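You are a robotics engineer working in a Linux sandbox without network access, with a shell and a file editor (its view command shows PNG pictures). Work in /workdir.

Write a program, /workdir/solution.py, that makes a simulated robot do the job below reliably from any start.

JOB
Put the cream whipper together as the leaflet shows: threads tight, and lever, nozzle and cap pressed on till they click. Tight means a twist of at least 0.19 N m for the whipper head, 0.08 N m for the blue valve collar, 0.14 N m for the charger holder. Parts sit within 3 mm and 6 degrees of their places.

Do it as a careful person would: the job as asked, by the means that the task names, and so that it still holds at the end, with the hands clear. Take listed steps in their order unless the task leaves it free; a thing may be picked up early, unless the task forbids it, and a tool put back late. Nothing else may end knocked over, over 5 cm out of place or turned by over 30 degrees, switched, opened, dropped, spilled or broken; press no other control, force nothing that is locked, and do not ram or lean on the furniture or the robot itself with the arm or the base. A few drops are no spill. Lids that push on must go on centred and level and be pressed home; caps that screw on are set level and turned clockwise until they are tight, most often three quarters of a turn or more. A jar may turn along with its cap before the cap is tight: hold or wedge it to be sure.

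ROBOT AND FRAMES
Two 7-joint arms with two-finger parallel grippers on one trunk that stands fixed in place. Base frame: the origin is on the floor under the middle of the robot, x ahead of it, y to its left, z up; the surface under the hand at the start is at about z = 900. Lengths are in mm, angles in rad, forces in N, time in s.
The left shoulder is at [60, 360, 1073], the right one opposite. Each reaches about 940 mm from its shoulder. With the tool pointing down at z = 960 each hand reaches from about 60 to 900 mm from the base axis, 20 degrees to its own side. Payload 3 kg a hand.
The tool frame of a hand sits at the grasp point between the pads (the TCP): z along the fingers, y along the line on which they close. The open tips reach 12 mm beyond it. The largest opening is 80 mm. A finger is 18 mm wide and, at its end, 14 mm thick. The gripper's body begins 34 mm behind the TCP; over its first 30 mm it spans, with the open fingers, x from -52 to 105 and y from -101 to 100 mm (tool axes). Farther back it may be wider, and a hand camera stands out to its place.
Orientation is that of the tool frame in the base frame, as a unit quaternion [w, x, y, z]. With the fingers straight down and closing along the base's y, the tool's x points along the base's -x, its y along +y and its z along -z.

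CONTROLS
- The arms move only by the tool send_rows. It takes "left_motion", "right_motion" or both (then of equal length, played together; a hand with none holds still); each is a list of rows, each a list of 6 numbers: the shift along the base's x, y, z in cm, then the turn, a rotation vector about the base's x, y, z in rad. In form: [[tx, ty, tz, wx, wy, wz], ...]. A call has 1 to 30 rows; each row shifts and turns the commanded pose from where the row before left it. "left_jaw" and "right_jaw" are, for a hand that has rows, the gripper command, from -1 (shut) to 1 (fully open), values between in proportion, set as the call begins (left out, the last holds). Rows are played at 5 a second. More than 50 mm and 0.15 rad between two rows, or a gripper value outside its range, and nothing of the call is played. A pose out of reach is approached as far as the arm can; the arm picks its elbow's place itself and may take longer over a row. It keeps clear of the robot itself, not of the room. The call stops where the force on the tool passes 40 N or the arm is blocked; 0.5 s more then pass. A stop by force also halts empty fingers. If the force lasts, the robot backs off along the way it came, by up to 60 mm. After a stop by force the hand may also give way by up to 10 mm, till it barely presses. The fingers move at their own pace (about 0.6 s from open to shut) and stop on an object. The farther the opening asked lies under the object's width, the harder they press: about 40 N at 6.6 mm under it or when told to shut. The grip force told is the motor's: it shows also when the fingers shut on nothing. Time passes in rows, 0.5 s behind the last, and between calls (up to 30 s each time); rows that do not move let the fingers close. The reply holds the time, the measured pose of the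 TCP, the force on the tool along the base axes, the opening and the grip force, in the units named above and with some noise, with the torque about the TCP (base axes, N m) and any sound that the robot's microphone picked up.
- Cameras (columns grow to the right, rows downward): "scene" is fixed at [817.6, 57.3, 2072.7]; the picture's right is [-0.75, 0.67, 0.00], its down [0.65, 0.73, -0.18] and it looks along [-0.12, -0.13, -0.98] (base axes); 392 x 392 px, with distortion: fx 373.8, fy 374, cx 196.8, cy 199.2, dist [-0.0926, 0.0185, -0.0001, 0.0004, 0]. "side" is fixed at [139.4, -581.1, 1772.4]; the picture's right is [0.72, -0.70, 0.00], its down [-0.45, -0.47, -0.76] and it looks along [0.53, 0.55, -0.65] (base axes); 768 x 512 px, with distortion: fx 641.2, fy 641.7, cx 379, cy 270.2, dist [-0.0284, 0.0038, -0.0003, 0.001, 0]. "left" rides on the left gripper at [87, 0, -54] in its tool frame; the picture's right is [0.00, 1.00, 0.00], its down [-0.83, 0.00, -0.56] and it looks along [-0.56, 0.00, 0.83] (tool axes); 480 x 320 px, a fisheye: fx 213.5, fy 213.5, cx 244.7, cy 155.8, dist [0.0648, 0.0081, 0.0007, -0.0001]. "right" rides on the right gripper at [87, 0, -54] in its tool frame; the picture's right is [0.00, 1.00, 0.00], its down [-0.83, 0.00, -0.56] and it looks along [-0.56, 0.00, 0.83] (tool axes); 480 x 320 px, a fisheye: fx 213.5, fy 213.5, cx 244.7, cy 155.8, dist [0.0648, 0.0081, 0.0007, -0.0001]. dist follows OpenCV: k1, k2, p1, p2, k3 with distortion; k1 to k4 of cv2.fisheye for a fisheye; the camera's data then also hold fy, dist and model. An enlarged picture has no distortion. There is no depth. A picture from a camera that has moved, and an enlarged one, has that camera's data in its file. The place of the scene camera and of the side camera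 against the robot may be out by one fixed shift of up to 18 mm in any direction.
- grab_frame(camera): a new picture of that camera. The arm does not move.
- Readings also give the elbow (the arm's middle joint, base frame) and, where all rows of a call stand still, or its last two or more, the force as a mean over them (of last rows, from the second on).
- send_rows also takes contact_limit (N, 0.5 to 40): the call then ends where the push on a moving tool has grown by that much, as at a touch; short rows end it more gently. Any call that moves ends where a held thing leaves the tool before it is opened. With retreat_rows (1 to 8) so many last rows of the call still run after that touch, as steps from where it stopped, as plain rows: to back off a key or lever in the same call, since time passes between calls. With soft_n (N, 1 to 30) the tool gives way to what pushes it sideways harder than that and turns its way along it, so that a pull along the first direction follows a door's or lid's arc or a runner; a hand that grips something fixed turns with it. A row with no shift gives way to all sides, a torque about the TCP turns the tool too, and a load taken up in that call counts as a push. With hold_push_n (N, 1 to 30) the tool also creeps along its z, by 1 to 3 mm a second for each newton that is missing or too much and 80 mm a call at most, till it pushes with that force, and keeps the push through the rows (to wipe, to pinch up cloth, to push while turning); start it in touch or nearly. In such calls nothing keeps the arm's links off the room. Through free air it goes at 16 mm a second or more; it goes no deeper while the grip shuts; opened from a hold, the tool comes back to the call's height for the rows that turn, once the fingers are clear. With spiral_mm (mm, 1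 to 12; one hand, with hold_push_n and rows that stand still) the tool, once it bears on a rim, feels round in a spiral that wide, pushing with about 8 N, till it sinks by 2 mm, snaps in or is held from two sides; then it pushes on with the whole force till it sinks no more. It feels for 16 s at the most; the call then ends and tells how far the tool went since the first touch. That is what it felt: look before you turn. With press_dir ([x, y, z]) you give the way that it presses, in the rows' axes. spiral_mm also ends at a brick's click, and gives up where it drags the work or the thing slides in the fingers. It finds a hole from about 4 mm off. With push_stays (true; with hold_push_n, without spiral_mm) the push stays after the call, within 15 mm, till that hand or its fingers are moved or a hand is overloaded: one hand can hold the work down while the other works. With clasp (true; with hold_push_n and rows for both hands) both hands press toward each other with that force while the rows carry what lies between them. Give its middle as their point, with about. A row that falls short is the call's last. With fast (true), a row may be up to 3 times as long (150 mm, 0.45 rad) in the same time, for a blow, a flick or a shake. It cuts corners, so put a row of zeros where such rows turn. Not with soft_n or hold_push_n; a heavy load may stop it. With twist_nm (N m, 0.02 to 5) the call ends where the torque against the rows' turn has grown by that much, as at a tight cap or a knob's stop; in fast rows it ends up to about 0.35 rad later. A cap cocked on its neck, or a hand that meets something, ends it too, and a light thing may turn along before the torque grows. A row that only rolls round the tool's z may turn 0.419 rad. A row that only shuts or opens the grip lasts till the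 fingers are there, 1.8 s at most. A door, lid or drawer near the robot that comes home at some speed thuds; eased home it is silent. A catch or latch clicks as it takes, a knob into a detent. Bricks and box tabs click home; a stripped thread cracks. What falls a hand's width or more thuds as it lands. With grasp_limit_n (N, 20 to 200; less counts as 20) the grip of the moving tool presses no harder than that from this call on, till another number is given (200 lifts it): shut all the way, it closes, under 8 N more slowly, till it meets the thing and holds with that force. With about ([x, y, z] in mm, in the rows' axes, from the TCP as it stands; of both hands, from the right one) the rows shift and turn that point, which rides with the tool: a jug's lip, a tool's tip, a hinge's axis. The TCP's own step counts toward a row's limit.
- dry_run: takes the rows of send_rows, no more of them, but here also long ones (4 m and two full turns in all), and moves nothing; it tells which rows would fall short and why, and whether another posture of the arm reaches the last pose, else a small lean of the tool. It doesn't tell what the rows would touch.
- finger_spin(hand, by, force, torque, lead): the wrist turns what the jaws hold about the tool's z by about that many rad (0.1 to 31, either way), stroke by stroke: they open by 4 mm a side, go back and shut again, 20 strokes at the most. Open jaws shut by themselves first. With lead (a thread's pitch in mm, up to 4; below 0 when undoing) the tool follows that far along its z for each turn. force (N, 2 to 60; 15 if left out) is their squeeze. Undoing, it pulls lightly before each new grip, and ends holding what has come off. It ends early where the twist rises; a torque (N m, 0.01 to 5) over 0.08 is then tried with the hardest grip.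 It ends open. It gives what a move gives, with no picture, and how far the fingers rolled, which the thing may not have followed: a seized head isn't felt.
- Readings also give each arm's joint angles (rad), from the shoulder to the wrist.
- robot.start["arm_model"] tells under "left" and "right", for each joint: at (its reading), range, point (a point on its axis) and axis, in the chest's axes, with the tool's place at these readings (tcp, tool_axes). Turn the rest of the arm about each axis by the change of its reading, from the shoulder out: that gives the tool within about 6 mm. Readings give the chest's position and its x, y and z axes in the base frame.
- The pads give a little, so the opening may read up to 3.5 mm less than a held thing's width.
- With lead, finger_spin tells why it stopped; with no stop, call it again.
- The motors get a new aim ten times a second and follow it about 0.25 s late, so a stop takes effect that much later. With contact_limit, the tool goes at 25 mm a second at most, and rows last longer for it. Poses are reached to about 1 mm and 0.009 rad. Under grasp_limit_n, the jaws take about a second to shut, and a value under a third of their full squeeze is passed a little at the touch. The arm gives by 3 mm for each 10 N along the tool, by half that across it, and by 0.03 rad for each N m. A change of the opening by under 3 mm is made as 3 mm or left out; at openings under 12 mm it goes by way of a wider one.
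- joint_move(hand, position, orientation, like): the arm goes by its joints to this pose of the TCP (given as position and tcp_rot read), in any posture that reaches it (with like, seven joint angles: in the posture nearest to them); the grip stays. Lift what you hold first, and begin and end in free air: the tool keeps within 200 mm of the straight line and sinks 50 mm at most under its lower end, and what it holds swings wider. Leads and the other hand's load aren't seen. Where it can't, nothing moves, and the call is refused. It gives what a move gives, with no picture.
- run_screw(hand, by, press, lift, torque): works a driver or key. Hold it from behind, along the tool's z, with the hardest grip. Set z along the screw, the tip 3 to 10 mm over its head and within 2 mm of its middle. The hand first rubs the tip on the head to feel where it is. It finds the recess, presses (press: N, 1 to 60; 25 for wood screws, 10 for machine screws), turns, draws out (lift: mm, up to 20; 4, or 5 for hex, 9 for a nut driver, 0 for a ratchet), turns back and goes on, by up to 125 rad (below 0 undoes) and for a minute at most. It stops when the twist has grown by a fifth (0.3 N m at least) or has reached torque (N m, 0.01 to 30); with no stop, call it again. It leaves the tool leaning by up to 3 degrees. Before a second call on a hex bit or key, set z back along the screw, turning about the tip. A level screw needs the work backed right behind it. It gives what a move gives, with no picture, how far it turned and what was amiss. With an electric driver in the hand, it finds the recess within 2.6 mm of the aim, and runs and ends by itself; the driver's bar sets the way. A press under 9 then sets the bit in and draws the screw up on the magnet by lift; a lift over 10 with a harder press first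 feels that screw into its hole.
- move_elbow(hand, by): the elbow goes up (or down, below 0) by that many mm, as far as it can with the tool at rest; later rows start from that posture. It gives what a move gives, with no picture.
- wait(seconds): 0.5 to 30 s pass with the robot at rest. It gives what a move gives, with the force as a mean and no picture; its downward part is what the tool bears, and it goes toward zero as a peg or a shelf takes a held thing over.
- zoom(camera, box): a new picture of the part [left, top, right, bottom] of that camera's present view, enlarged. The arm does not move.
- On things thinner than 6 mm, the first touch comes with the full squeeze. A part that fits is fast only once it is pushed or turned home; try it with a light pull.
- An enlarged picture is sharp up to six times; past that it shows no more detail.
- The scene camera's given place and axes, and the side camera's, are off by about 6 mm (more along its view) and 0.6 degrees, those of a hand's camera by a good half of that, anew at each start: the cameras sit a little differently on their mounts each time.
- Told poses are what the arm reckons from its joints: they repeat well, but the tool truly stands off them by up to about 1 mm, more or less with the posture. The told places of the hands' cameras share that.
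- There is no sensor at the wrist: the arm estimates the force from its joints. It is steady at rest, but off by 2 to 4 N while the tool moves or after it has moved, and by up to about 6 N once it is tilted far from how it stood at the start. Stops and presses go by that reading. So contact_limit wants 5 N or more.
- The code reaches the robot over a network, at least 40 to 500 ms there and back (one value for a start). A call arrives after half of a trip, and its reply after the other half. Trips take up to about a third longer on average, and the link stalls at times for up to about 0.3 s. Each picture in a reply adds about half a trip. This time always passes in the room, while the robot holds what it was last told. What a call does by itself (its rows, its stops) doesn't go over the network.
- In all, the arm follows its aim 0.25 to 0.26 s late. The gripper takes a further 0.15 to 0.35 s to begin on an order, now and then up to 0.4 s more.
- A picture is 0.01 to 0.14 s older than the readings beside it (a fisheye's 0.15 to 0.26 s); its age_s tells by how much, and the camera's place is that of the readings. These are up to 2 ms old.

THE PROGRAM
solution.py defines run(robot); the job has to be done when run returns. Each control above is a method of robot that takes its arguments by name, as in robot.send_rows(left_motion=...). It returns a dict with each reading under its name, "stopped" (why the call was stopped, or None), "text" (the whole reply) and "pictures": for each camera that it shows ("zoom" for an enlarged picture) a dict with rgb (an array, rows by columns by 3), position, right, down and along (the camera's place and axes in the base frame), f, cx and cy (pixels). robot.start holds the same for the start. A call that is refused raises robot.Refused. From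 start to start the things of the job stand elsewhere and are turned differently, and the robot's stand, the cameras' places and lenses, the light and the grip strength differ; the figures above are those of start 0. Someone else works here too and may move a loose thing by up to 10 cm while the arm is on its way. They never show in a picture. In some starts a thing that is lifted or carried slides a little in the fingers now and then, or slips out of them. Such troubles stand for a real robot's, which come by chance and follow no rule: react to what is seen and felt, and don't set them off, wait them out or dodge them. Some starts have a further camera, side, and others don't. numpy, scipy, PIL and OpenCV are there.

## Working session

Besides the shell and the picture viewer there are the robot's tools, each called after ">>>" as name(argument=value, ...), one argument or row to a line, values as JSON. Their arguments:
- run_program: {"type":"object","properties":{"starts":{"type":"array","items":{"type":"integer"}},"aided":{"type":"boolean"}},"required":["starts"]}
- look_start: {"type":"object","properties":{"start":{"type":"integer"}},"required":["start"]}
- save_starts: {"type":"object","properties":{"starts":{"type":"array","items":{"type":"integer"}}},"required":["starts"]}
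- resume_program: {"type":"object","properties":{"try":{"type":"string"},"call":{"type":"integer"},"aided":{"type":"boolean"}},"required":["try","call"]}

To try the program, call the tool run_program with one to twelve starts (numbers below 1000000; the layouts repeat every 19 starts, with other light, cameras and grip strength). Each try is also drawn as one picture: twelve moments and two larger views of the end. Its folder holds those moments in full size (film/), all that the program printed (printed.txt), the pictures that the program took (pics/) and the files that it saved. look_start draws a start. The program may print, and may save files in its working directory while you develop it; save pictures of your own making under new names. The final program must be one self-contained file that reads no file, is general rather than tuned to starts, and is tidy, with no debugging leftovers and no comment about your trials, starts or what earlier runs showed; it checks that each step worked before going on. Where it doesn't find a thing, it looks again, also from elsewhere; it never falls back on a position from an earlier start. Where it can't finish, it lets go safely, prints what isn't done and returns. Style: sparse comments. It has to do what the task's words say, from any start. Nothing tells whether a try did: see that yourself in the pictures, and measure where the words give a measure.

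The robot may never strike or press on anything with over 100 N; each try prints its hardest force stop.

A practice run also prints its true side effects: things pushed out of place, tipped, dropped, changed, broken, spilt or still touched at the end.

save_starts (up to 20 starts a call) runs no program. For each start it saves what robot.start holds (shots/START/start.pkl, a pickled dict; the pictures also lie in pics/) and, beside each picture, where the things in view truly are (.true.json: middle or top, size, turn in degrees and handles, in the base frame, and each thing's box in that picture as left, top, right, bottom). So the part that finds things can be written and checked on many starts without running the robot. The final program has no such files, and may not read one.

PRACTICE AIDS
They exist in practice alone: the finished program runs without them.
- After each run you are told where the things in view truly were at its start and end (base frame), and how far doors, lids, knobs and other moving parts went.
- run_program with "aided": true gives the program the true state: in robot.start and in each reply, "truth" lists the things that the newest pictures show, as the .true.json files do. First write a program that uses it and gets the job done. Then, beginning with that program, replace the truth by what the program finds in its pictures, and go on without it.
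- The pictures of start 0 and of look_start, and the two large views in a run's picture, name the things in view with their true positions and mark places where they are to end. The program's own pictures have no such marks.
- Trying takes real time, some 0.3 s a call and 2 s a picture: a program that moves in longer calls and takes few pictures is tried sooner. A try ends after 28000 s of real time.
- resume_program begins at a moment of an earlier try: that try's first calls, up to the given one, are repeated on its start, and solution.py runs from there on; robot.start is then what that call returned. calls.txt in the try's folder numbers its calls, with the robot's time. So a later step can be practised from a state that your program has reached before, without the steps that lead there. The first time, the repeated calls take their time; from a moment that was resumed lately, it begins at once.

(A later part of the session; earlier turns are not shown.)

>>> run_program(
  starts=[101,111,112,113,114,115,116,117,118,119,120,121],
  aided=true,
)

```text
start 101: the program ran to its end; ended at 750 s after 363 calls; force stops 0; side effects: none; picture: runs/021_start101/film.png
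truly, at the start (base frame, mm): whipper bottle middle [660.0, -60.0, 1033.0], turned -90.0 degrees; red gasket middle [600.0, 90.0, 969.0], turned -90.0 degrees; brass valve middle [600.0, 210.0, 977.0], turned -90.0 degrees; cream charger middle [745.0, -210.0, 997.0], turned -90.0 degrees; whipper head middle [730.0, 95.0, 982.0], turned -90.0 degrees; blue valve collar middle [730.0, 220.0, 983.0], turned -90.0 degrees; blue lever middle [601.0, -200.0, 972.0], turned -90.0 degrees; charger holder middle [745.0, -300.0, 1000.0], turned -90.0 degrees; white nozzle middle [615.0, -300.0, 986.0], turned -90.0 degrees; red nozzle cap middle [675.0, -380.0, 972.0], turned -90.0 degrees; kitchen scale tare button middle [664.0, 365.0, 919.0], slid to -0.0 (shut 0.0, open 2.0); pastry board middle [685.0, -60.0, 938.0], turned -90.0 degrees
truly, at the end (base frame, mm): whipper bottle middle [572.0, -20.0, 1033.0], turned -100.0 degrees; red gasket middle [572.0, -20.0, 1099.0], turned -100.0 degrees; brass valve middle [569.0, -34.0, 1125.0], turned -88.0 degrees; cream charger middle [575.0, -5.0, 1145.0], turned -58.0 degrees; whipper head middle [572.0, -20.0, 1106.0], turned 76.0 degrees; blue valve collar middle [568.0, -35.0, 1132.0], turned -88.0 degrees; blue lever middle [609.0, -28.0, 1121.0], turned 78.0 degrees; charger holder middle [576.0, -5.0, 1149.0], turned -88.0 degrees; white nozzle middle [568.0, -35.0, 1163.0], turned -14.0 degrees; red nozzle cap middle [568.0, -35.0, 1185.0], turned -28.0 degrees; kitchen scale tare button middle [664.0, 365.0, 919.0], slid to -0.0 (shut 0.0, open 2.0); silicone spatula middle [590.0, 620.0, 906.0], turned -90.0 degrees
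truly, parts that move: kitchen scale tare button slides from 0 (shut) to 2 (open) mm: -0 at the start, -0 to -0 on the way, -0 at the end; dial turns from 0 (shut) to 355 (open) degrees: 0 at the start, 0 to 0 on the way, 0 at the end
gasket: in place (+0.1 mm)
head: tight at 0.86 N m (+0.5 mm)
valve: in place (+0.3 mm)
collar: tight at 0.48 N m (-0.1 mm)
lever: clicked on (-0.4 mm)
charger: in place (+0.7 mm)
holder: tight at 0.25 N m (-0.2 mm)
nozzle: clicked on (+0.7 mm)
cap: clicked on (+0.1 mm)
The whipper is assembled.

start 111: the program ran to its end; ended at 770 s after 394 calls; force stops 0; side effects: none; picture: runs/021_start111/film.png
truly, at the start (base frame, mm): whipper bottle middle [660.0, -10.0, 1033.0], turned -90.0 degrees; red gasket middle [600.0, 140.0, 969.0], turned -90.0 degrees; brass valve middle [600.0, 260.0, 977.0], turned -90.0 degrees; cream charger middle [745.0, -160.0, 997.0], turned -90.0 degrees; whipper head middle [730.0, 145.0, 982.0], turned -90.0 degrees; blue valve collar middle [730.0, 270.0, 983.0], turned -90.0 degrees; blue lever middle [601.0, -150.0, 972.0], turned -90.0 degrees; charger holder middle [745.0, -250.0, 1000.0], turned -90.0 degrees; white nozzle middle [615.0, -250.0, 986.0], turned -90.0 degrees; red nozzle cap middle [675.0, -330.0, 972.0], turned -90.0 degrees
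truly, at the end (base frame, mm): whipper bottle middle [577.0, 8.0, 1033.0], turned -100.0 degrees; red gasket middle [577.0, 8.0, 1099.0], turned 7.0 degrees; brass valve middle [575.0, -8.0, 1125.0], turned -97.0 degrees; cream charger middle [578.0, 22.0, 1145.0], turned -52.0 degrees; whipper head middle [577.0, 8.0, 1106.0], turned 84.0 degrees; blue valve collar middle [575.0, -8.0, 1132.0], turned -115.0 degrees; blue lever middle [615.0, 3.0, 1121.0], turned 83.0 degrees; charger holder middle [578.0, 22.0, 1149.0], turned -97.0 degrees; white nozzle middle [575.0, -8.0, 1163.0], turned -8.0 degrees; red nozzle cap middle [575.0, -8.0, 1185.0], turned -47.0 degrees; kitchen scale tare button middle [664.0, 415.0, 919.0], slid to -0.0 (shut 0.0, open 2.0)
truly, parts that move: kitchen scale tare button slides from 0 (shut) to 2 (open) mm: -0 at the start, -0 to -0 on the way, -0 at the end; dial turns from 0 (shut) to 355 (open) degrees: 0 at the start, 0 to 0 on the way, 0 at the end
gasket: the fingers met something on the way to it
gasket: in place (-0.2 mm)
head: tight at 0.71 N m (+0.6 mm)
valve: in place (+0.3 mm)
collar: tight at 0.30 N m (-0.4 mm)
lever: the lever slipped out of the fingers
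lever: clicked on (-1.1 mm)
charger: in place (-0.1 mm)
holder: tight at 0.37 N m (-0.8 mm)
nozzle: clicked on (-0.7 mm)
cap: clicked on (-0.6 mm)
The whipper is assembled.

start 112: the program ran to its end; ended at 732 s after 354 calls; force stops 0; side effects: none; picture: runs/021_start112/film.png
truly, at the start (base frame, mm): whipper bottle middle [660.0, -60.0, 1033.0], turned -90.0 degrees; red gasket middle [600.0, 90.0, 969.0], turned -90.0 degrees; brass valve middle [600.0, 210.0, 977.0], turned -90.0 degrees; cream charger middle [745.0, -210.0, 997.0], turned -90.0 degrees; whipper head middle [730.0, 95.0, 982.0], turned -90.0 degrees; blue valve collar middle [730.0, 220.0, 983.0], turned -90.0 degrees; blue lever middle [601.0, -200.0, 972.0], turned -90.0 degrees; charger holder middle [745.0, -300.0, 1000.0], turned -90.0 degrees; white nozzle middle [615.0, -300.0, 986.0], turned -90.0 degrees; red nozzle cap middle [675.0, -380.0, 972.0], turned -90.0 degrees; pastry board middle [685.0, -60.0, 938.0], turned -90.0 degrees; kitchen scale tare button middle [664.0, 365.0, 919.0], slid to -0.0 (shut 0.0, open 2.0)
truly, at the end (base frame, mm): whipper bottle middle [588.0, -22.0, 1033.0], turned -100.0 degrees; red gasket middle [587.0, -21.0, 1099.0], turned -98.0 degrees; brass valve middle [586.0, -37.0, 1125.0], turned -82.0 degrees; cream charger middle [589.0, -7.0, 1145.0], turned -54.0 degrees; whipper head middle [588.0, -22.0, 1106.0], turned 82.0 degrees; blue valve collar middle [586.0, -37.0, 1132.0], turned -82.0 degrees; blue lever middle [625.0, -27.0, 1121.0], turned 81.0 degrees; charger holder middle [590.0, -7.0, 1149.0], turned -99.0 degrees; white nozzle middle [585.0, -37.0, 1163.0], turned -10.0 degrees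; red nozzle cap middle [585.0, -37.0, 1185.0], turned -24.0 degrees; kitchen scale tare button middle [664.0, 365.0, 919.0], slid to -0.0 (shut 0.0, open 2.0); silicone spatula middle [590.0, 620.0, 906.0], turned -90.0 degrees
truly, parts that move: kitchen scale tare button slides from 0 (shut) to 2 (open) mm: -0 at the start, -0 to -0 on the way, -0 at the end; dial turns from 0 (shut) to 355 (open) degrees: 0 at the start, 0 to 0 on the way, 0 at the end
gasket: in place (+0.2 mm)
head: tight at 0.65 N m (+0.9 mm)
valve: in place (+0.5 mm)
collar: tight at 0.36 N m (+0.1 mm)
lever: clicked on (+0.2 mm)
charger: in place (+1.4 mm)
holder: tight at 0.40 N m (+0.8 mm)
nozzle: clicked on (+0.8 mm)
cap: clicked on (+0.9 mm)
The whipper is assembled.

start 113: the program ran to its end; ended at 698 s after 356 calls; force stops 0; side effects: none; picture: runs/021_start113/film.png
truly, at the start (base frame, mm): whipper bottle middle [660.0, -110.0, 1033.0], turned -90.0 degrees; red gasket middle [600.0, 40.0, 969.0], turned -90.0 degrees; brass valve middle [600.0, 160.0, 977.0], turned -90.0 degrees; cream charger middle [745.0, -260.0, 997.0], turned -90.0 degrees; whipper head middle [730.0, 45.0, 982.0], turned -90.0 degrees; blue valve collar middle [730.0, 170.0, 983.0], turned -90.0 degrees; blue lever middle [601.0, -250.0, 972.0], turned -90.0 degrees; charger holder middle [745.0, -350.0, 1000.0], turned -90.0 degrees; white nozzle middle [615.0, -350.0, 986.0], turned -90.0 degrees; red nozzle cap middle [675.0, -430.0, 972.0], turned -90.0 degrees; pastry board middle [685.0, -110.0, 938.0], turned -90.0 degrees
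truly, at the end (base frame, mm): whipper bottle middle [571.0, -85.0, 1033.0], turned -99.0 degrees; red gasket middle [571.0, -85.0, 1099.0], turned 20.0 degrees; brass valve middle [568.0, -100.0, 1125.0], turned -87.0 degrees; cream charger middle [574.0, -70.0, 1145.0], turned -58.0 degrees; whipper head middle [571.0, -85.0, 1106.0], turned 79.0 degrees; blue valve collar middle [568.0, -100.0, 1132.0], turned -87.0 degrees; blue lever middle [608.0, -92.0, 1121.0], turned 79.0 degrees; charger holder middle [574.0, -70.0, 1149.0], turned -87.0 degrees; white nozzle middle [568.0, -100.0, 1163.0], turned -11.0 degrees; red nozzle cap middle [568.0, -100.0, 1185.0], turned -26.0 degrees; silicone spatula middle [590.0, 570.0, 906.0], turned -90.0 degrees
truly, parts that move: dial turns from 0 (shut) to 355 (open) degrees: 0 at the start, 0 to 0 on the way, 0 at the end; kitchen scale tare button slides from 0 (shut) to 2 (open) mm: -0 at the start, -0 to -0 on the way, -0 at the end
gasket: in place (+0.4 mm)
head: tight at 0.54 N m (+0.5 mm)
valve: in place (+0.4 mm)
collar: tight at 0.20 N m (-0.2 mm)
lever: clicked on (-0.7 mm)
charger: in place (+0.3 mm)
holder: tight at 0.29 N m (-0.5 mm)
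nozzle: clicked on (+0.6 mm)
cap: clicked on (-0.2 mm)
The whipper is assembled.

start 114: the program ran to its end; ended at 722 s after 319 calls; force stops 0; side effects: none; picture: runs/021_start114/film.png
truly, at the start (base frame, mm): whipper bottle middle [660.0, 40.0, 1033.0], turned -90.0 degrees; red gasket middle [600.0, 190.0, 969.0], turned -90.0 degrees; brass valve middle [600.0, 310.0, 977.0], turned -90.0 degrees; cream charger middle [745.0, -110.0, 997.0], turned -90.0 degrees; whipper head middle [730.0, 195.0, 982.0], turned -90.0 degrees; blue valve collar middle [730.0, 320.0, 983.0], turned -90.0 degrees; blue lever middle [601.0, -100.0, 972.0], turned -90.0 degrees; charger holder middle [745.0, -200.0, 1000.0], turned -90.0 degrees; white nozzle middle [615.0, -200.0, 986.0], turned -90.0 degrees; red nozzle cap middle [675.0, -280.0, 972.0], turned -90.0 degrees; pastry board middle [685.0, 40.0, 938.0], turned -90.0 degrees
truly, at the end (base frame, mm): whipper bottle middle [581.0, 107.0, 1033.0], turned -97.0 degrees; red gasket middle [580.0, 108.0, 1099.0], turned -90.0 degrees; brass valve middle [580.0, 92.0, 1125.0], turned -93.0 degrees; cream charger middle [745.0, -110.0, 997.0], turned -90.0 degrees; whipper head middle [581.0, 107.0, 1106.0], turned 87.0 degrees; blue valve collar middle [580.0, 92.0, 1132.0], turned -93.0 degrees; blue lever middle [593.0, -77.0, 971.0], turned 60.0 degrees; charger holder middle [745.0, -200.0, 1000.0], turned -90.0 degrees; white nozzle middle [615.0, -200.0, 986.0], turned -90.0 degrees; red nozzle cap middle [675.0, -280.0, 972.0], turned -90.0 degrees; kitchen scale tare button middle [664.0, 465.0, 919.0], slid to -0.0 (shut 0.0, open 2.0)
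truly, parts that move: kitchen scale tare button slides from 0 (shut) to 2 (open) mm: -0 at the start, -0 to -0 on the way, -0 at the end; dial turns from 0 (shut) to 355 (open) degrees: 0 at the start, 0 to 0 on the way, 0 at the end
gasket: in place (+0.6 mm)
head: tight at 0.53 N m (+1.0 mm)
valve: in place (+0.9 mm)
collar: tight at 0.20 N m (+0.3 mm)
lever: the lever slipped out of the fingers
lever: no hand can grip it the way it lies
lever: no hand can grip it the way it lies
lever: no hand can grip it the way it lies
lever: no hand can grip it the way it lies
lever: no hand can grip it the way it lies
lever: no hand can grip it the way it lies
lever: no hand can grip it the way it lies
lever: no hand can grip it the way it lies
lever: no hand can grip it the way it lies
Stopped: the lever could not be found or fitted.
Not fitted: lever, charger, holder, nozzle, cap.

start 115: the program ran to its end; ended at 754 s after 391 calls; force stops 0; side effects: none; picture: runs/021_start115/film.png
truly, at the start (base frame, mm): whipper bottle middle [660.0, -60.0, 1033.0], turned -90.0 degrees; red gasket middle [600.0, 90.0, 969.0], turned -90.0 degrees; brass valve middle [600.0, 210.0, 977.0], turned -90.0 degrees; cream charger middle [745.0, -210.0, 997.0], turned -90.0 degrees; whipper head middle [730.0, 95.0, 982.0], turned -90.0 degrees; blue valve collar middle [730.0, 220.0, 983.0], turned -90.0 degrees; blue lever middle [601.0, -200.0, 972.0], turned -90.0 degrees; charger holder middle [745.0, -300.0, 1000.0], turned -90.0 degrees; white nozzle middle [615.0, -300.0, 986.0], turned -90.0 degrees; red nozzle cap middle [675.0, -380.0, 972.0], turned -90.0 degrees; kitchen scale tare button middle [664.0, 365.0, 919.0], slid to -0.0 (shut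 0.0, open 2.0)
truly, at the end (base frame, mm): whipper bottle middle [577.0, -19.0, 1033.0], turned -99.0 degrees; red gasket middle [577.0, -19.0, 1099.0], turned -159.0 degrees; brass valve middle [577.0, -35.0, 1125.0], turned -92.0 degrees; cream charger middle [578.0, -5.0, 1145.0], turned -93.0 degrees; whipper head middle [577.0, -19.0, 1106.0], turned 88.0 degrees; blue valve collar middle [577.0, -35.0, 1132.0], turned -93.0 degrees; blue lever middle [616.0, -21.0, 1121.0], turned 87.0 degrees; charger holder middle [578.0, -4.0, 1149.0], turned -92.0 degrees; white nozzle middle [577.0, -35.0, 1163.0], turned -3.0 degrees; red nozzle cap middle [577.0, -35.0, 1185.0], turned 6.0 degrees; kitchen scale tare button middle [664.0, 365.0, 919.0], slid to -0.0 (shut 0.0, open 2.0); silicone spatula middle [590.0, 620.0, 906.0], turned -90.0 degrees
truly, parts that move: kitchen scale tare button slides from 0 (shut) to 2 (open) mm: -0 at the start, -0 to -0 on the way, -0 at the end; dial turns from 0 (shut) to 355 (open) degrees: 0 at the start, 0 to 0 on the way, 0 at the end
gasket: the gasket slipped out of the fingers
gasket: in place (+0.9 mm)
head: tight at 0.44 N m (+1.2 mm)
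valve: in place (+1.3 mm)
collar: tight at 0.20 N m (+0.5 mm)
lever: clicked on (-0.4 mm)
charger: in place (+0.7 mm)
holder: tight at 0.28 N m (-0.3 mm)
nozzle: clicked on (+0.2 mm)
cap: clicked on (+0.1 mm)
The whipper is assembled.

start 116: the program ran to its end; ended at 803 s after 358 calls; force stops 0; side effects: none; picture: runs/021_start116/film.png
truly, at the start (base frame, mm): whipper bottle middle [660.0, -10.0, 1033.0], turned -90.0 degrees; red gasket middle [600.0, 140.0, 969.0], turned -90.0 degrees; brass valve middle [600.0, 260.0, 977.0], turned -90.0 degrees; cream charger middle [745.0, -160.0, 997.0], turned -90.0 degrees; whipper head middle [730.0, 145.0, 982.0], turned -90.0 degrees; blue valve collar middle [730.0, 270.0, 983.0], turned -90.0 degrees; blue lever middle [601.0, -150.0, 972.0], turned -90.0 degrees; charger holder middle [745.0, -250.0, 1000.0], turned -90.0 degrees; white nozzle middle [615.0, -250.0, 986.0], turned -90.0 degrees; red nozzle cap middle [675.0, -330.0, 972.0], turned -90.0 degrees; pastry board middle [685.0, -10.0, 938.0], turned -90.0 degrees
truly, at the end (base frame, mm): whipper bottle middle [578.0, 7.0, 1033.0], turned -99.0 degrees; red gasket middle [578.0, 8.0, 1099.0], turned -99.0 degrees; brass valve middle [575.0, -8.0, 1125.0], turned -88.0 degrees; cream charger middle [581.0, 22.0, 1145.0], turned -57.0 degrees; whipper head middle [578.0, 7.0, 1106.0], turned 78.0 degrees; blue valve collar middle [575.0, -8.0, 1132.0], turned -87.0 degrees; blue lever middle [616.0, 0.0, 1121.0], turned 79.0 degrees; charger holder middle [581.0, 22.0, 1149.0], turned -87.0 degrees; white nozzle middle [575.0, -8.0, 1163.0], turned -12.0 degrees; red nozzle cap middle [575.0, -8.0, 1185.0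], turned -27.0 degrees; kitchen scale tare button middle [664.0, 415.0, 919.0], slid to -0.0 (shut 0.0, open 2.0)
truly, parts that move: kitchen scale tare button slides from 0 (shut) to 2 (open) mm: -0 at the start, -0 to -0 on the way, -0 at the end; dial turns from 0 (shut) to 355 (open) degrees: 0 at the start, 0 to 0 on the way, 0 at the end
gasket: in place (+0.2 mm)
head: tight at 0.60 N m (+0.5 mm)
valve: in place (+0.4 mm)
collar: tight at 0.29 N m (-0.3 mm)
lever: clicked on (-0.5 mm)
charger: in place (+0.4 mm)
holder: tight at 0.25 N m (-0.2 mm)
nozzle: clicked on (-0.1 mm)
cap: clicked on (-0.0 mm)
The whipper is assembled.

start 117: the program ran to its end; ended at 795 s after 360 calls; force stops 0; side effects: none; picture: runs/021_start117/film.png
truly, at the start (base frame, mm): whipper bottle middle [660.0, -60.0, 1033.0], turned -90.0 degrees; red gasket middle [600.0, 90.0, 969.0], turned -90.0 degrees; brass valve middle [600.0, 210.0, 977.0], turned -90.0 degrees; cream charger middle [745.0, -210.0, 997.0], turned -90.0 degrees; whipper head middle [730.0, 95.0, 982.0], turned -90.0 degrees; blue valve collar middle [730.0, 220.0, 983.0], turned -90.0 degrees; blue lever middle [601.0, -200.0, 972.0], turned -90.0 degrees; charger holder middle [745.0, -300.0, 1000.0], turned -90.0 degrees; white nozzle middle [615.0, -300.0, 986.0], turned -90.0 degrees; red nozzle cap middle [675.0, -380.0, 972.0], turned -90.0 degrees
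truly, at the end (base frame, mm): whipper bottle middle [575.0, -19.0, 1033.0], turned -99.0 degrees; red gasket middle [575.0, -19.0, 1099.0], turned 6.0 degrees; brass valve middle [573.0, -34.0, 1125.0], turned -84.0 degrees; cream charger middle [577.0, -4.0, 1145.0], turned -55.0 degrees; whipper head middle [575.0, -19.0, 1106.0], turned 81.0 degrees; blue valve collar middle [573.0, -34.0, 1132.0], turned -84.0 degrees; blue lever middle [613.0, -25.0, 1121.0], turned 80.0 degrees; charger holder middle [578.0, -4.0, 1149.0], turned -85.0 degrees; white nozzle middle [573.0, -34.0, 1163.0], turned -10.0 degrees; red nozzle cap middle [573.0, -34.0, 1185.0], turned -25.0 degrees; kitchen scale tare button middle [664.0, 365.0, 919.0], slid to -0.0 (shut 0.0, open 2.0); silicone spatula middle [590.0, 620.0, 906.0], turned -90.0 degrees
truly, parts that move: kitchen scale tare button slides from 0 (shut) to 2 (open) mm: -0 at the start, -0 to -0 on the way, -0 at the end; dial turns from 0 (shut) to 355 (open) degrees: 0 at the start, 0 to 0 on the way, 0 at the end
gasket: in place (+0.5 mm)
head: tight at 0.84 N m (+1.1 mm)
valve: in place (+0.8 mm)
collar: tight at 0.36 N m (+0.4 mm)
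lever: clicked on (-0.5 mm)
charger: in place (+0.5 mm)
holder: tight at 0.32 N m (-0.1 mm)
nozzle: clicked on (-0.1 mm)
cap: clicked on (-0.2 mm)
The whipper is assembled.

start 118: the program ran to its end; ended at 549 s after 205 calls; force stops 0; side effects: none; picture: runs/021_start118/film.png
truly, at the start (base frame, mm): whipper bottle middle [710.0, -160.0, 1033.0], turned -90.0 degrees; red gasket middle [650.0, -10.0, 969.0], turned -90.0 degrees; brass valve middle [650.0, 110.0, 977.0], turned -90.0 degrees; cream charger middle [795.0, -310.0, 997.0], turned -90.0 degrees; whipper head middle [780.0, -5.0, 982.0], turned -90.0 degrees; blue valve collar middle [780.0, 120.0, 983.0], turned -90.0 degrees; blue lever middle [651.0, -300.0, 972.0], turned -90.0 degrees; charger holder middle [795.0, -400.0, 1000.0], turned -90.0 degrees; white nozzle middle [665.0, -400.0, 986.0], turned -90.0 degrees; red nozzle cap middle [725.0, -480.0, 972.0], turned -90.0 degrees
truly, at the end (base frame, mm): whipper bottle middle [615.0, -231.0, 1033.0], turned -90.0 degrees; red gasket middle [616.0, -231.0, 1099.0], turned -85.0 degrees; brass valve middle [650.0, 110.0, 977.0], turned -90.0 degrees; cream charger middle [795.0, -310.0, 997.0], turned -90.0 degrees; whipper head middle [638.0, 26.0, 982.0], turned -55.0 degrees; blue valve collar middle [780.0, 120.0, 983.0], turned -90.0 degrees; blue lever middle [651.0, -300.0, 972.0], turned -90.0 degrees; charger holder middle [795.0, -400.0, 1000.0], turned -90.0 degrees; white nozzle middle [665.0, -400.0, 986.0], turned -90.0 degrees; red nozzle cap middle [725.0, -480.0, 972.0], turned -90.0 degrees; silicone spatula middle [640.0, 520.0, 906.0], turned -90.0 degrees
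truly, parts that move: kitchen scale tare button slides from 0 (shut) to 2 (open) mm: -0 at the start, -0 to -0 on the way, -0 at the end; dial turns from 0 (shut) to 355 (open) degrees: 0 at the start, 0 to 0 on the way, 0 at the end
gasket: in place (+0.3 mm)
head: the head slipped out of the fingers
head: no hand can grip it the way it lies
head: no hand can grip it the way it lies
head: no hand can grip it the way it lies
head: no hand can grip it the way it lies
head: no hand can grip it the way it lies
head: no hand can grip it the way it lies
head: no hand can grip it the way it lies
head: no hand can grip it the way it lies
head: no hand can grip it the way it lies
Stopped: the head could not be found or fitted.
Not fitted: head, valve, collar, lever, charger, holder, nozzle, cap.

start 119: the program ran to its end; ended at 718 s after 374 calls; force stops 0; side effects: none; picture: runs/021_start119/film.png
truly, at the start (base frame, mm): whipper bottle middle [710.0, -160.0, 1033.0], turned -90.0 degrees; red gasket middle [650.0, -10.0, 969.0], turned -90.0 degrees; brass valve middle [650.0, 110.0, 977.0], turned -90.0 degrees; cream charger middle [795.0, -310.0, 997.0], turned -90.0 degrees; whipper head middle [780.0, -5.0, 982.0], turned -90.0 degrees; blue valve collar middle [780.0, 120.0, 983.0], turned -90.0 degrees; blue lever middle [651.0, -300.0, 972.0], turned -90.0 degrees; charger holder middle [795.0, -400.0, 1000.0], turned -90.0 degrees; white nozzle middle [665.0, -400.0, 986.0], turned -90.0 degrees; red nozzle cap middle [725.0, -480.0, 972.0], turned -90.0 degrees; pastry board middle [735.0, -160.0, 938.0], turned -90.0 degrees
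truly, at the end (base frame, mm): whipper bottle middle [625.0, -69.0, 1033.0], turned -100.0 degrees; red gasket middle [625.0, -69.0, 1099.0], turned -102.0 degrees; brass valve middle [625.0, -85.0, 1125.0], turned 14.0 degrees; cream charger middle [625.0, -54.0, 1145.0], turned -90.0 degrees; whipper head middle [625.0, -69.0, 1106.0], turned 90.0 degrees; blue valve collar middle [625.0, -85.0, 1132.0], turned -102.0 degrees; blue lever middle [663.0, -69.0, 1121.0], turned 89.0 degrees; charger holder middle [625.0, -54.0, 1149.0], turned -101.0 degrees; white nozzle middle [625.0, -85.0, 1163.0], turned -20.0 degrees; red nozzle cap middle [625.0, -85.0, 1185.0], turned -15.0 degrees; silicone spatula middle [640.0, 520.0, 906.0], turned -90.0 degrees
truly, parts that move: kitchen scale tare button slides from 0 (shut) to 2 (open) mm: -0 at the start, -0 to -0 on the way, -0 at the end; dial turns from 0 (shut) to 355 (open) degrees: 0 at the start, 0 to 0 on the way, 0 at the end
gasket: in place (+0.5 mm)
head: tight at 0.48 N m (+0.7 mm)
valve: in place (+0.7 mm)
collar: it is no longer where it was seen
collar: tight at 0.19 N m (-0.0 mm)
lever: clicked on (-0.2 mm)
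charger: in place (+0.8 mm)
holder: tight at 0.27 N m (+0.4 mm)
nozzle: clicked on (+0.4 mm)
cap: clicked on (+0.2 mm)
The whipper is assembled.

start 120: the program ran to its end; ended at 701 s after 349 calls; force stops 0; side effects: none; picture: runs/021_start120/film.png
truly, at the start (base frame, mm): whipper bottle middle [660.0, -60.0, 1033.0], turned -90.0 degrees; red gasket middle [600.0, 90.0, 969.0], turned -90.0 degrees; brass valve middle [600.0, 210.0, 977.0], turned -90.0 degrees; cream charger middle [745.0, -210.0, 997.0], turned -90.0 degrees; whipper head middle [730.0, 95.0, 982.0], turned -90.0 degrees; blue valve collar middle [730.0, 220.0, 983.0], turned -90.0 degrees; blue lever middle [601.0, -200.0, 972.0], turned -90.0 degrees; charger holder middle [745.0, -300.0, 1000.0], turned -90.0 degrees; white nozzle middle [615.0, -300.0, 986.0], turned -90.0 degrees; red nozzle cap middle [675.0, -380.0, 972.0], turned -90.0 degrees
truly, at the end (base frame, mm): whipper bottle middle [572.0, -37.0, 1033.0], turned -100.0 degrees; red gasket middle [572.0, -37.0, 1099.0], turned -100.0 degrees; brass valve middle [568.0, -52.0, 1125.0], turned -87.0 degrees; cream charger middle [575.0, -22.0, 1145.0], turned -58.0 degrees; whipper head middle [572.0, -37.0, 1106.0], turned 77.0 degrees; blue valve collar middle [568.0, -52.0, 1132.0], turned -87.0 degrees; blue lever middle [609.0, -45.0, 1121.0], turned 77.0 degrees; charger holder middle [575.0, -22.0, 1149.0], turned -88.0 degrees; white nozzle middle [568.0, -52.0, 1163.0], turned -13.0 degrees; red nozzle cap middle [568.0, -52.0, 1185.0], turned -28.0 degrees; kitchen scale tare button middle [664.0, 365.0, 919.0], slid to -0.0 (shut 0.0, open 2.0); silicone spatula middle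 [590.0, 620.0, 906.0], turned -90.0 degrees
truly, parts that move: dial turns from 0 (shut) to 355 (open) degrees: 0 at the start, 0 to 0 on the way, 0 at the end; kitchen scale tare button slides from 0 (shut) to 2 (open) mm: -0 at the start, -0 to -0 on the way, -0 at the end
gasket: in place (+0.8 mm)
head: tight at 0.68 N m (+1.2 mm)
valve: in place (+1.1 mm)
collar: tight at 0.32 N m (+0.6 mm)
lever: clicked on (-0.5 mm)
charger: in place (+0.6 mm)
holder: tight at 0.23 N m (-0.1 mm)
nozzle: clicked on (+0.2 mm)
cap: clicked on (+0.2 mm)
The whipper is assembled.

start 121: the program ran to its end; ended at 767 s after 365 calls; force stops 0; side effects: none; picture: runs/021_start121/film.png
truly, at the start (base frame, mm): whipper bottle middle [660.0, -60.0, 1033.0], turned -90.0 degrees; red gasket middle [600.0, 90.0, 969.0], turned -90.0 degrees; brass valve middle [600.0, 210.0, 977.0], turned -90.0 degrees; cream charger middle [745.0, -210.0, 997.0], turned -90.0 degrees; whipper head middle [730.0, 95.0, 982.0], turned -90.0 degrees; blue valve collar middle [730.0, 220.0, 983.0], turned -90.0 degrees; blue lever middle [601.0, -200.0, 972.0], turned -90.0 degrees; charger holder middle [745.0, -300.0, 1000.0], turned -90.0 degrees; white nozzle middle [615.0, -300.0, 986.0], turned -90.0 degrees; red nozzle cap middle [675.0, -380.0, 972.0], turned -90.0 degrees; kitchen scale tare button middle [664.0, 365.0, 919.0], slid to -0.0 (shut 0.0, open 2.0); kitchen scale middle [750.0, 420.0, 909.0], turned -90.0 degrees; dial middle [890.0, 250.0, 948.0], turned to 0.0 degrees (shut 0.0, open 355.0)
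truly, at the end (base frame, mm): whipper bottle middle [579.0, -31.0, 1033.0], turned -99.0 degrees; red gasket middle [579.0, -30.0, 1099.0], turned -98.0 degrees; brass valve middle [576.0, -46.0, 1125.0], turned -55.0 degrees; cream charger middle [582.0, -16.0, 1145.0], turned -57.0 degrees; whipper head middle [579.0, -31.0, 1106.0], turned 79.0 degrees; blue valve collar middle [576.0, -46.0, 1132.0], turned -100.0 degrees; blue lever middle [616.0, -38.0, 1121.0], turned 78.0 degrees; charger holder middle [582.0, -16.0, 1149.0], turned -88.0 degrees; white nozzle middle [576.0, -46.0, 1163.0], turned -13.0 degrees; red nozzle cap middle [576.0, -46.0, 1185.0], turned -45.0 degrees; kitchen scale tare button middle [664.0, 365.0, 919.0], slid to -0.0 (shut 0.0, open 2.0); silicone spatula middle [590.0, 620.0, 906.0], turned -90.0 degrees
truly, parts that move: kitchen scale tare button slides from 0 (shut) to 2 (open) mm: -0 at the start, -0 to -0 on the way, -0 at the end; dial turns from 0 (shut) to 355 (open) degrees: 0 at the start, 0 to 0 on the way, 0 at the end
gasket: in place (+1.0 mm)
head: tight at 0.62 N m (+1.5 mm)
valve: in place (+1.2 mm)
collar: tight at 0.33 N m (+0.6 mm)
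lever: clicked on (-1.3 mm)
charger: in place (-0.2 mm)
holder: tight at 0.21 N m (-0.8 mm)
nozzle: clicked on (-1.0 mm)
cap: clicked on (-0.8 mm)
The whipper is assembled.
```

```bash
cd /workdir; grep -n -A14 'PLAN lever' runs/021_start114/log.txt | head -40 | cut -c1-230; echo; grep -n -A22 'PLAN head' runs/021_start118/log.txt | head -50 | cut -c1-230; tail -1 runs/021_start118/log.txt;  tail -1 runs/021_start114/log.txt
```

```text
56: 366.0 PLAN lever right yaw -0 lean 0 bottle [581.  78.] | bottle 581,78,964 y-7 t0
57- 374.1 inspect right q0.72 err [ 0.3  0.1 -0. ] dyaw -0.8 cam [-2.7 -0.7  5.  -0.2 -0.2 -0. ]
58- 384.1 gripped lever q0.99 skew 0 err [ 0.6 -0.5 -0.1] dyaw 0.5 o 12.2 44.6
59- 386.6     travel/go [ 613.7 -100.6 1093.9] F [-0.5 -1.   1.3] o 0.0 32.0 | lever 581,-116,963 y121 t90 stopped in row 4 (right hand): the held thing left the tool; the commanded pose is now the measured one
60- 386.6 PRINT lever: the lever slipped out of the fingers
61- 386.6 trouble [ 613.7 -100.6 1093.9] | lever 581,-116,963 y121 t90
62- 389.2 cleared | lever 581,-116,963 y121 t90
63- 391.0 scan right [ 613.7 -101. ]
64- 391.0   found lever q0.83 err [-0.2 -0.2  1. ] dyaw 90.1 tilt 90/true 90
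65- 417.7 slide_free [595.2 -93.  978.1] yaw 60 8.3 | lever 593,-89,964 y144 t90 | bottle 581,108,964 y-7 t0
66- 417.7 PRINT lever: no hand can grip it the way it lies
67- 417.7 trouble [595.2 -93.  978.1] | lever 593,-89,964 y144 t90
68- 420.3 cleared | lever 593,-89,963 y150 t90
69- 424.1 scan right [ 569.1 -132.6]
70- 424.1   found lever q0.99 err [ 0.1 -0.2  1. ] dyaw 89.4 tilt 90/true 90

25: 131.7 PLAN head left yaw -15 lean 12 bottle [615.1 -50.6] | bottle 615,-51,964 y0 t0
26- 144.5 gripped head q0.51 skew 12 err [-0.2 -0.1 -0.1] dyaw 0.4 o 57.2 34.9
27- 146.0     pick/go [ 778.    -4.7 1010.1] F [-2.   1.1  0.5] o 47.1 34.8 | head 781,-5,964 y1 t0 stopped in row 4 (left hand): the held thing left the tool; the commanded pose is now the measured one
28- 146.0 PRINT head: the head slipped out of the fingers
29- 146.0 trouble [ 778.    -4.7 1010.1] | head 781,-5,964 y1 t0
30- 149.0 cleared | head 792,-10,964 y33 t0
31- 151.8 scan left [777.8  -4.4]
32- 151.8   found head q0.81 err [-8.9  0.1  0. ] dyaw -34.5 tilt 180/true 0
33- 186.0 slide_free [754.4   2.7 987.9] yaw -150 57.6 | head 764,8,964 y34 t0 | bottle 615,-156,964 y0 t0
34- 186.0 PRINT head: no hand can grip it the way it lies
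35- 186.0 trouble [754.4   2.7 987.9] | head 764,8,964 y34 t0
36- 189.1 cleared | head 764,8,964 y34 t0
37- 195.9 scan left [783.1  -9.9]
38- 195.9   found head q0.81 err [-8.6 -0.3  0. ] dyaw -36.5 tilt 180/true 0
39- 227.4 slide_free [726.1  21.9 988.7] yaw 165 57.4 | head 736,19,964 y34 t0 | bottle 615,-156,964 y0 t0
40- 227.4 PRINT head: no hand can grip it the way it lies
41- 227.4 trouble [726.1  21.9 988.7] | head 736,19,964 y34 t0
42- 230.4 cleared | head 736,19,964 y33 t0
43- 239.5 scan left [755.4   7.7]
44- 239.5   found head q0.82 err [-6.9 -0.6  0. ] dyaw -24.4 tilt 180/true 0
45- 272.7 slide_free [701.6  31.8 988.8] yaw -150 57.6 | head 707,35,964 y34 t0 | bottle 615,-171,964 y0 t0
46- 272.7 PRINT head: no hand can grip it the way it lies
47- 272.7 trouble [701.6  31.8 988.8] | head 707,35,964 y34 t0
 549.1 END | bottle 615,-231,964 y0 t0 | gasket 616,-231,1094 y5 t0 | head 638,26,964 y35 t0 | valve 650,110,964 y0 t0 | collar 780,120,964 y0 t0 | lever 651,-300,964 y0 t0 | charger 795,-310,964 y0 t0 | holder 795,-400,964 y0 t0 | nozzle 665,-400,964 y0 t0 | cap 725,-480,964 y0 t0
 722.4 END | bottle 581,107,964 y-7 t0 | gasket 580,108,1094 y0 t0 | head 581,107,1087 y177 t0 | valve 580,92,1112 y-3 t0 | collar 580,92,1113 y-3 t0 | lever 593,-77,963 y150 t90 | charger 745,-110,964 y0 t0 | holder 745,-200,964 y0 t0 | nozzle 615,-200,964 y0 t0 | cap 675,-280,964 y0 t0
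```

View /workdir/runs/021_start118/film.png

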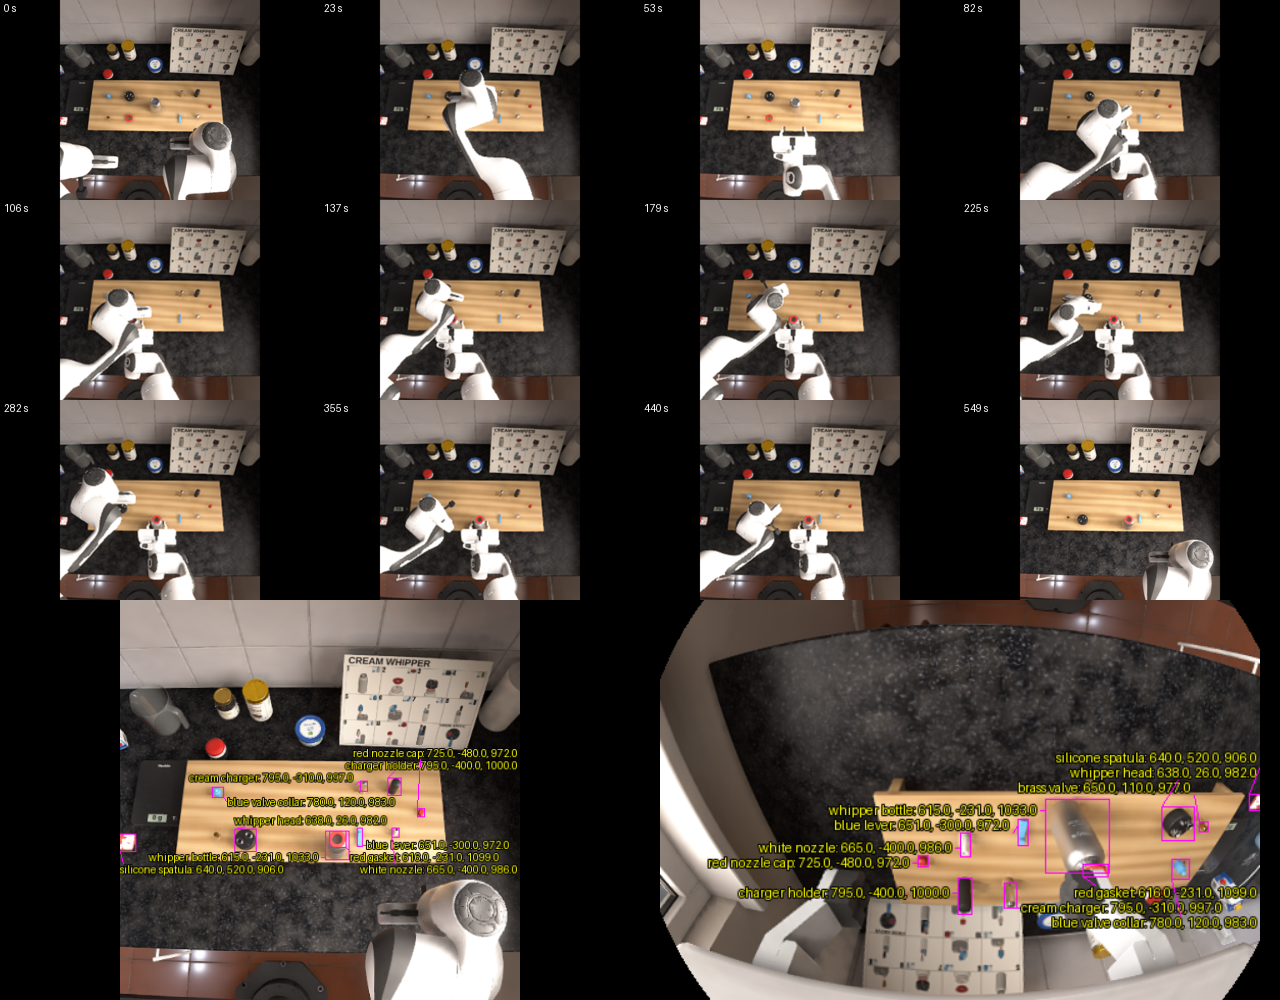

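```bash
cd /workdir && for f in runs/013_*/log.txt runs/015_*/log.txt runs/016_*/log.txt runs/020_*/log.txt runs/021_*/log.txt; do [ -f $f ] && grep -A2 'PRINT.*slipped out' $f | grep -E 'trouble|cleared' | awk -v f=${f:5:-8} '/trouble/{sub(/\|.*/,""); t=$0} /cleared/{sub(/.*\|/,""); print f, t, "->", $0}'; done | cut -c1-150; ls tmp/*.py; cat tmp/stage2.py
```

```text
013_start20  614.9 trouble [ 615.6 -299.5 1099.2]  ->  nozzle 615,-300,964 y35 t0
016_start62  119.9 trouble [ 627.3  -36.  1135.5]  ->  gasket 627,-36,1094 y-4 t0
016_start70  924.4 trouble [ 725.4 -479.9 1002.5]  ->  cap 724,-480,964 y-8 t0
020_start106  601.4 trouble [ 606.3 -242.9 1235.6]  ->  nozzle 609,-272,964 y75 t0
020_start107  527.2 trouble [ 671.2  -69.4 1227.1]  ->  charger 683,-64,962 y-68 t90
021_start111  444.4 trouble [ 614.4 -150.7 1112.2]  ->  lever 623,-150,964 y-4 t0
021_start114  386.6 trouble [ 613.7 -100.6 1093.9]  ->  lever 581,-116,963 y121 t90
021_start115   85.1 trouble [ 589.6    3.9 1160.1]  ->  gasket 592,34,964 y-62 t0
021_start118  146.0 trouble [ 778.    -4.7 1010.1]  ->  head 792,-10,964 y33 t0
tmp/a.py
tmp/b.py
tmp/cur.py
tmp/dry.py
tmp/e1.py
tmp/e2.py
tmp/e3.py
tmp/e4.py
tmp/mocksol.py
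tmp/resume.py
tmp/sf_cam.py
tmp/sf_tcp.py
tmp/stage1.py
tmp/stage2.py
tmp/t_cap.py
tmp/t_ch.py
tmp/t_ch2.py
tmp/t_fw.py
tmp/t_hold.py
tmp/t_out.py
tmp/t_seat.py
tmp/t_survey.py
tmp/var.py
# practice only: the hand lays some parts on their sides, or lets go of them just over the seat, once
STAGE = {}
_asm = Job.assemble
def assemble(j):
    k = int(j.robot.start['left_position'][0] * 10); S['rng'] = rng = np.random.default_rng(k)
    if k % 4 or 'MOCKALL' in __import__('os').environ:
        STAGE.update({n: 'seat' for n in rng.choice(list(PARTS), 2, replace=False)})
        STAGE.update({n: 'lay' for n in rng.choice(['valve', 'collar', 'charger', 'holder', 'nozzle', 'cap'], 6 if 'MOCKALL' in __import__('os').environ else 3, replace=False)})
    say('STAGE', {str(n): v for n, v in STAGE.items()}); _asm(j)
Job.assemble = assemble
_bring = Job.bring
def bring(j, name):
    how, arm, rng = STAGE.pop(name, None), j.worker, S['rng']
    if how == 'lay':
        obstacles = np.r_[j.clutter(), j.station()]
        for i in range(2000):
            spot = (j.taken_from[:3, 3] + j.whipper.pose[:3, 3]) / 2 + np.r_[rng.normal(0, 80, 2), 0]; yaw = rng.uniform(-180, 180)
            tool = arm.over(pointing_down(spot, yaw) @ turn(y=56 if name == 'cap' else 45), BOARD + 2)
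            if j.board.margin(spot) > 60 and norm(obstacles - spot).min() > 50 and j.room(arm, 44, shift(z=2) @ tool, obstacles) > 12 and all(clearance(p, hand_boxes(40), obstacles) > 12 for p in way_down(arm, tool)): break
        else: return _bring(j, name)
        arm.travel(shift(z=25) @ tool, j.ceiling); arm.go(tool, pace=4, contact_limit=8)
        arm.release(PARTS[name].width + 12); arm.go(arm.pose @ shift(z=-40), pace=8)
        raise Setback('STAGED lay, yaw %.0f' % yaw)
    home = _bring(j, name)
    if how == 'seat':
        arm.go(shift(*rng.normal(0, .7, 2), PARTS[name].entered + 12) @ home, pace=4, contact_limit=8); arm.release(PARTS[name].width + 8)
        raise Setback('STAGED seat')
    return home
Job.bring = bring
```

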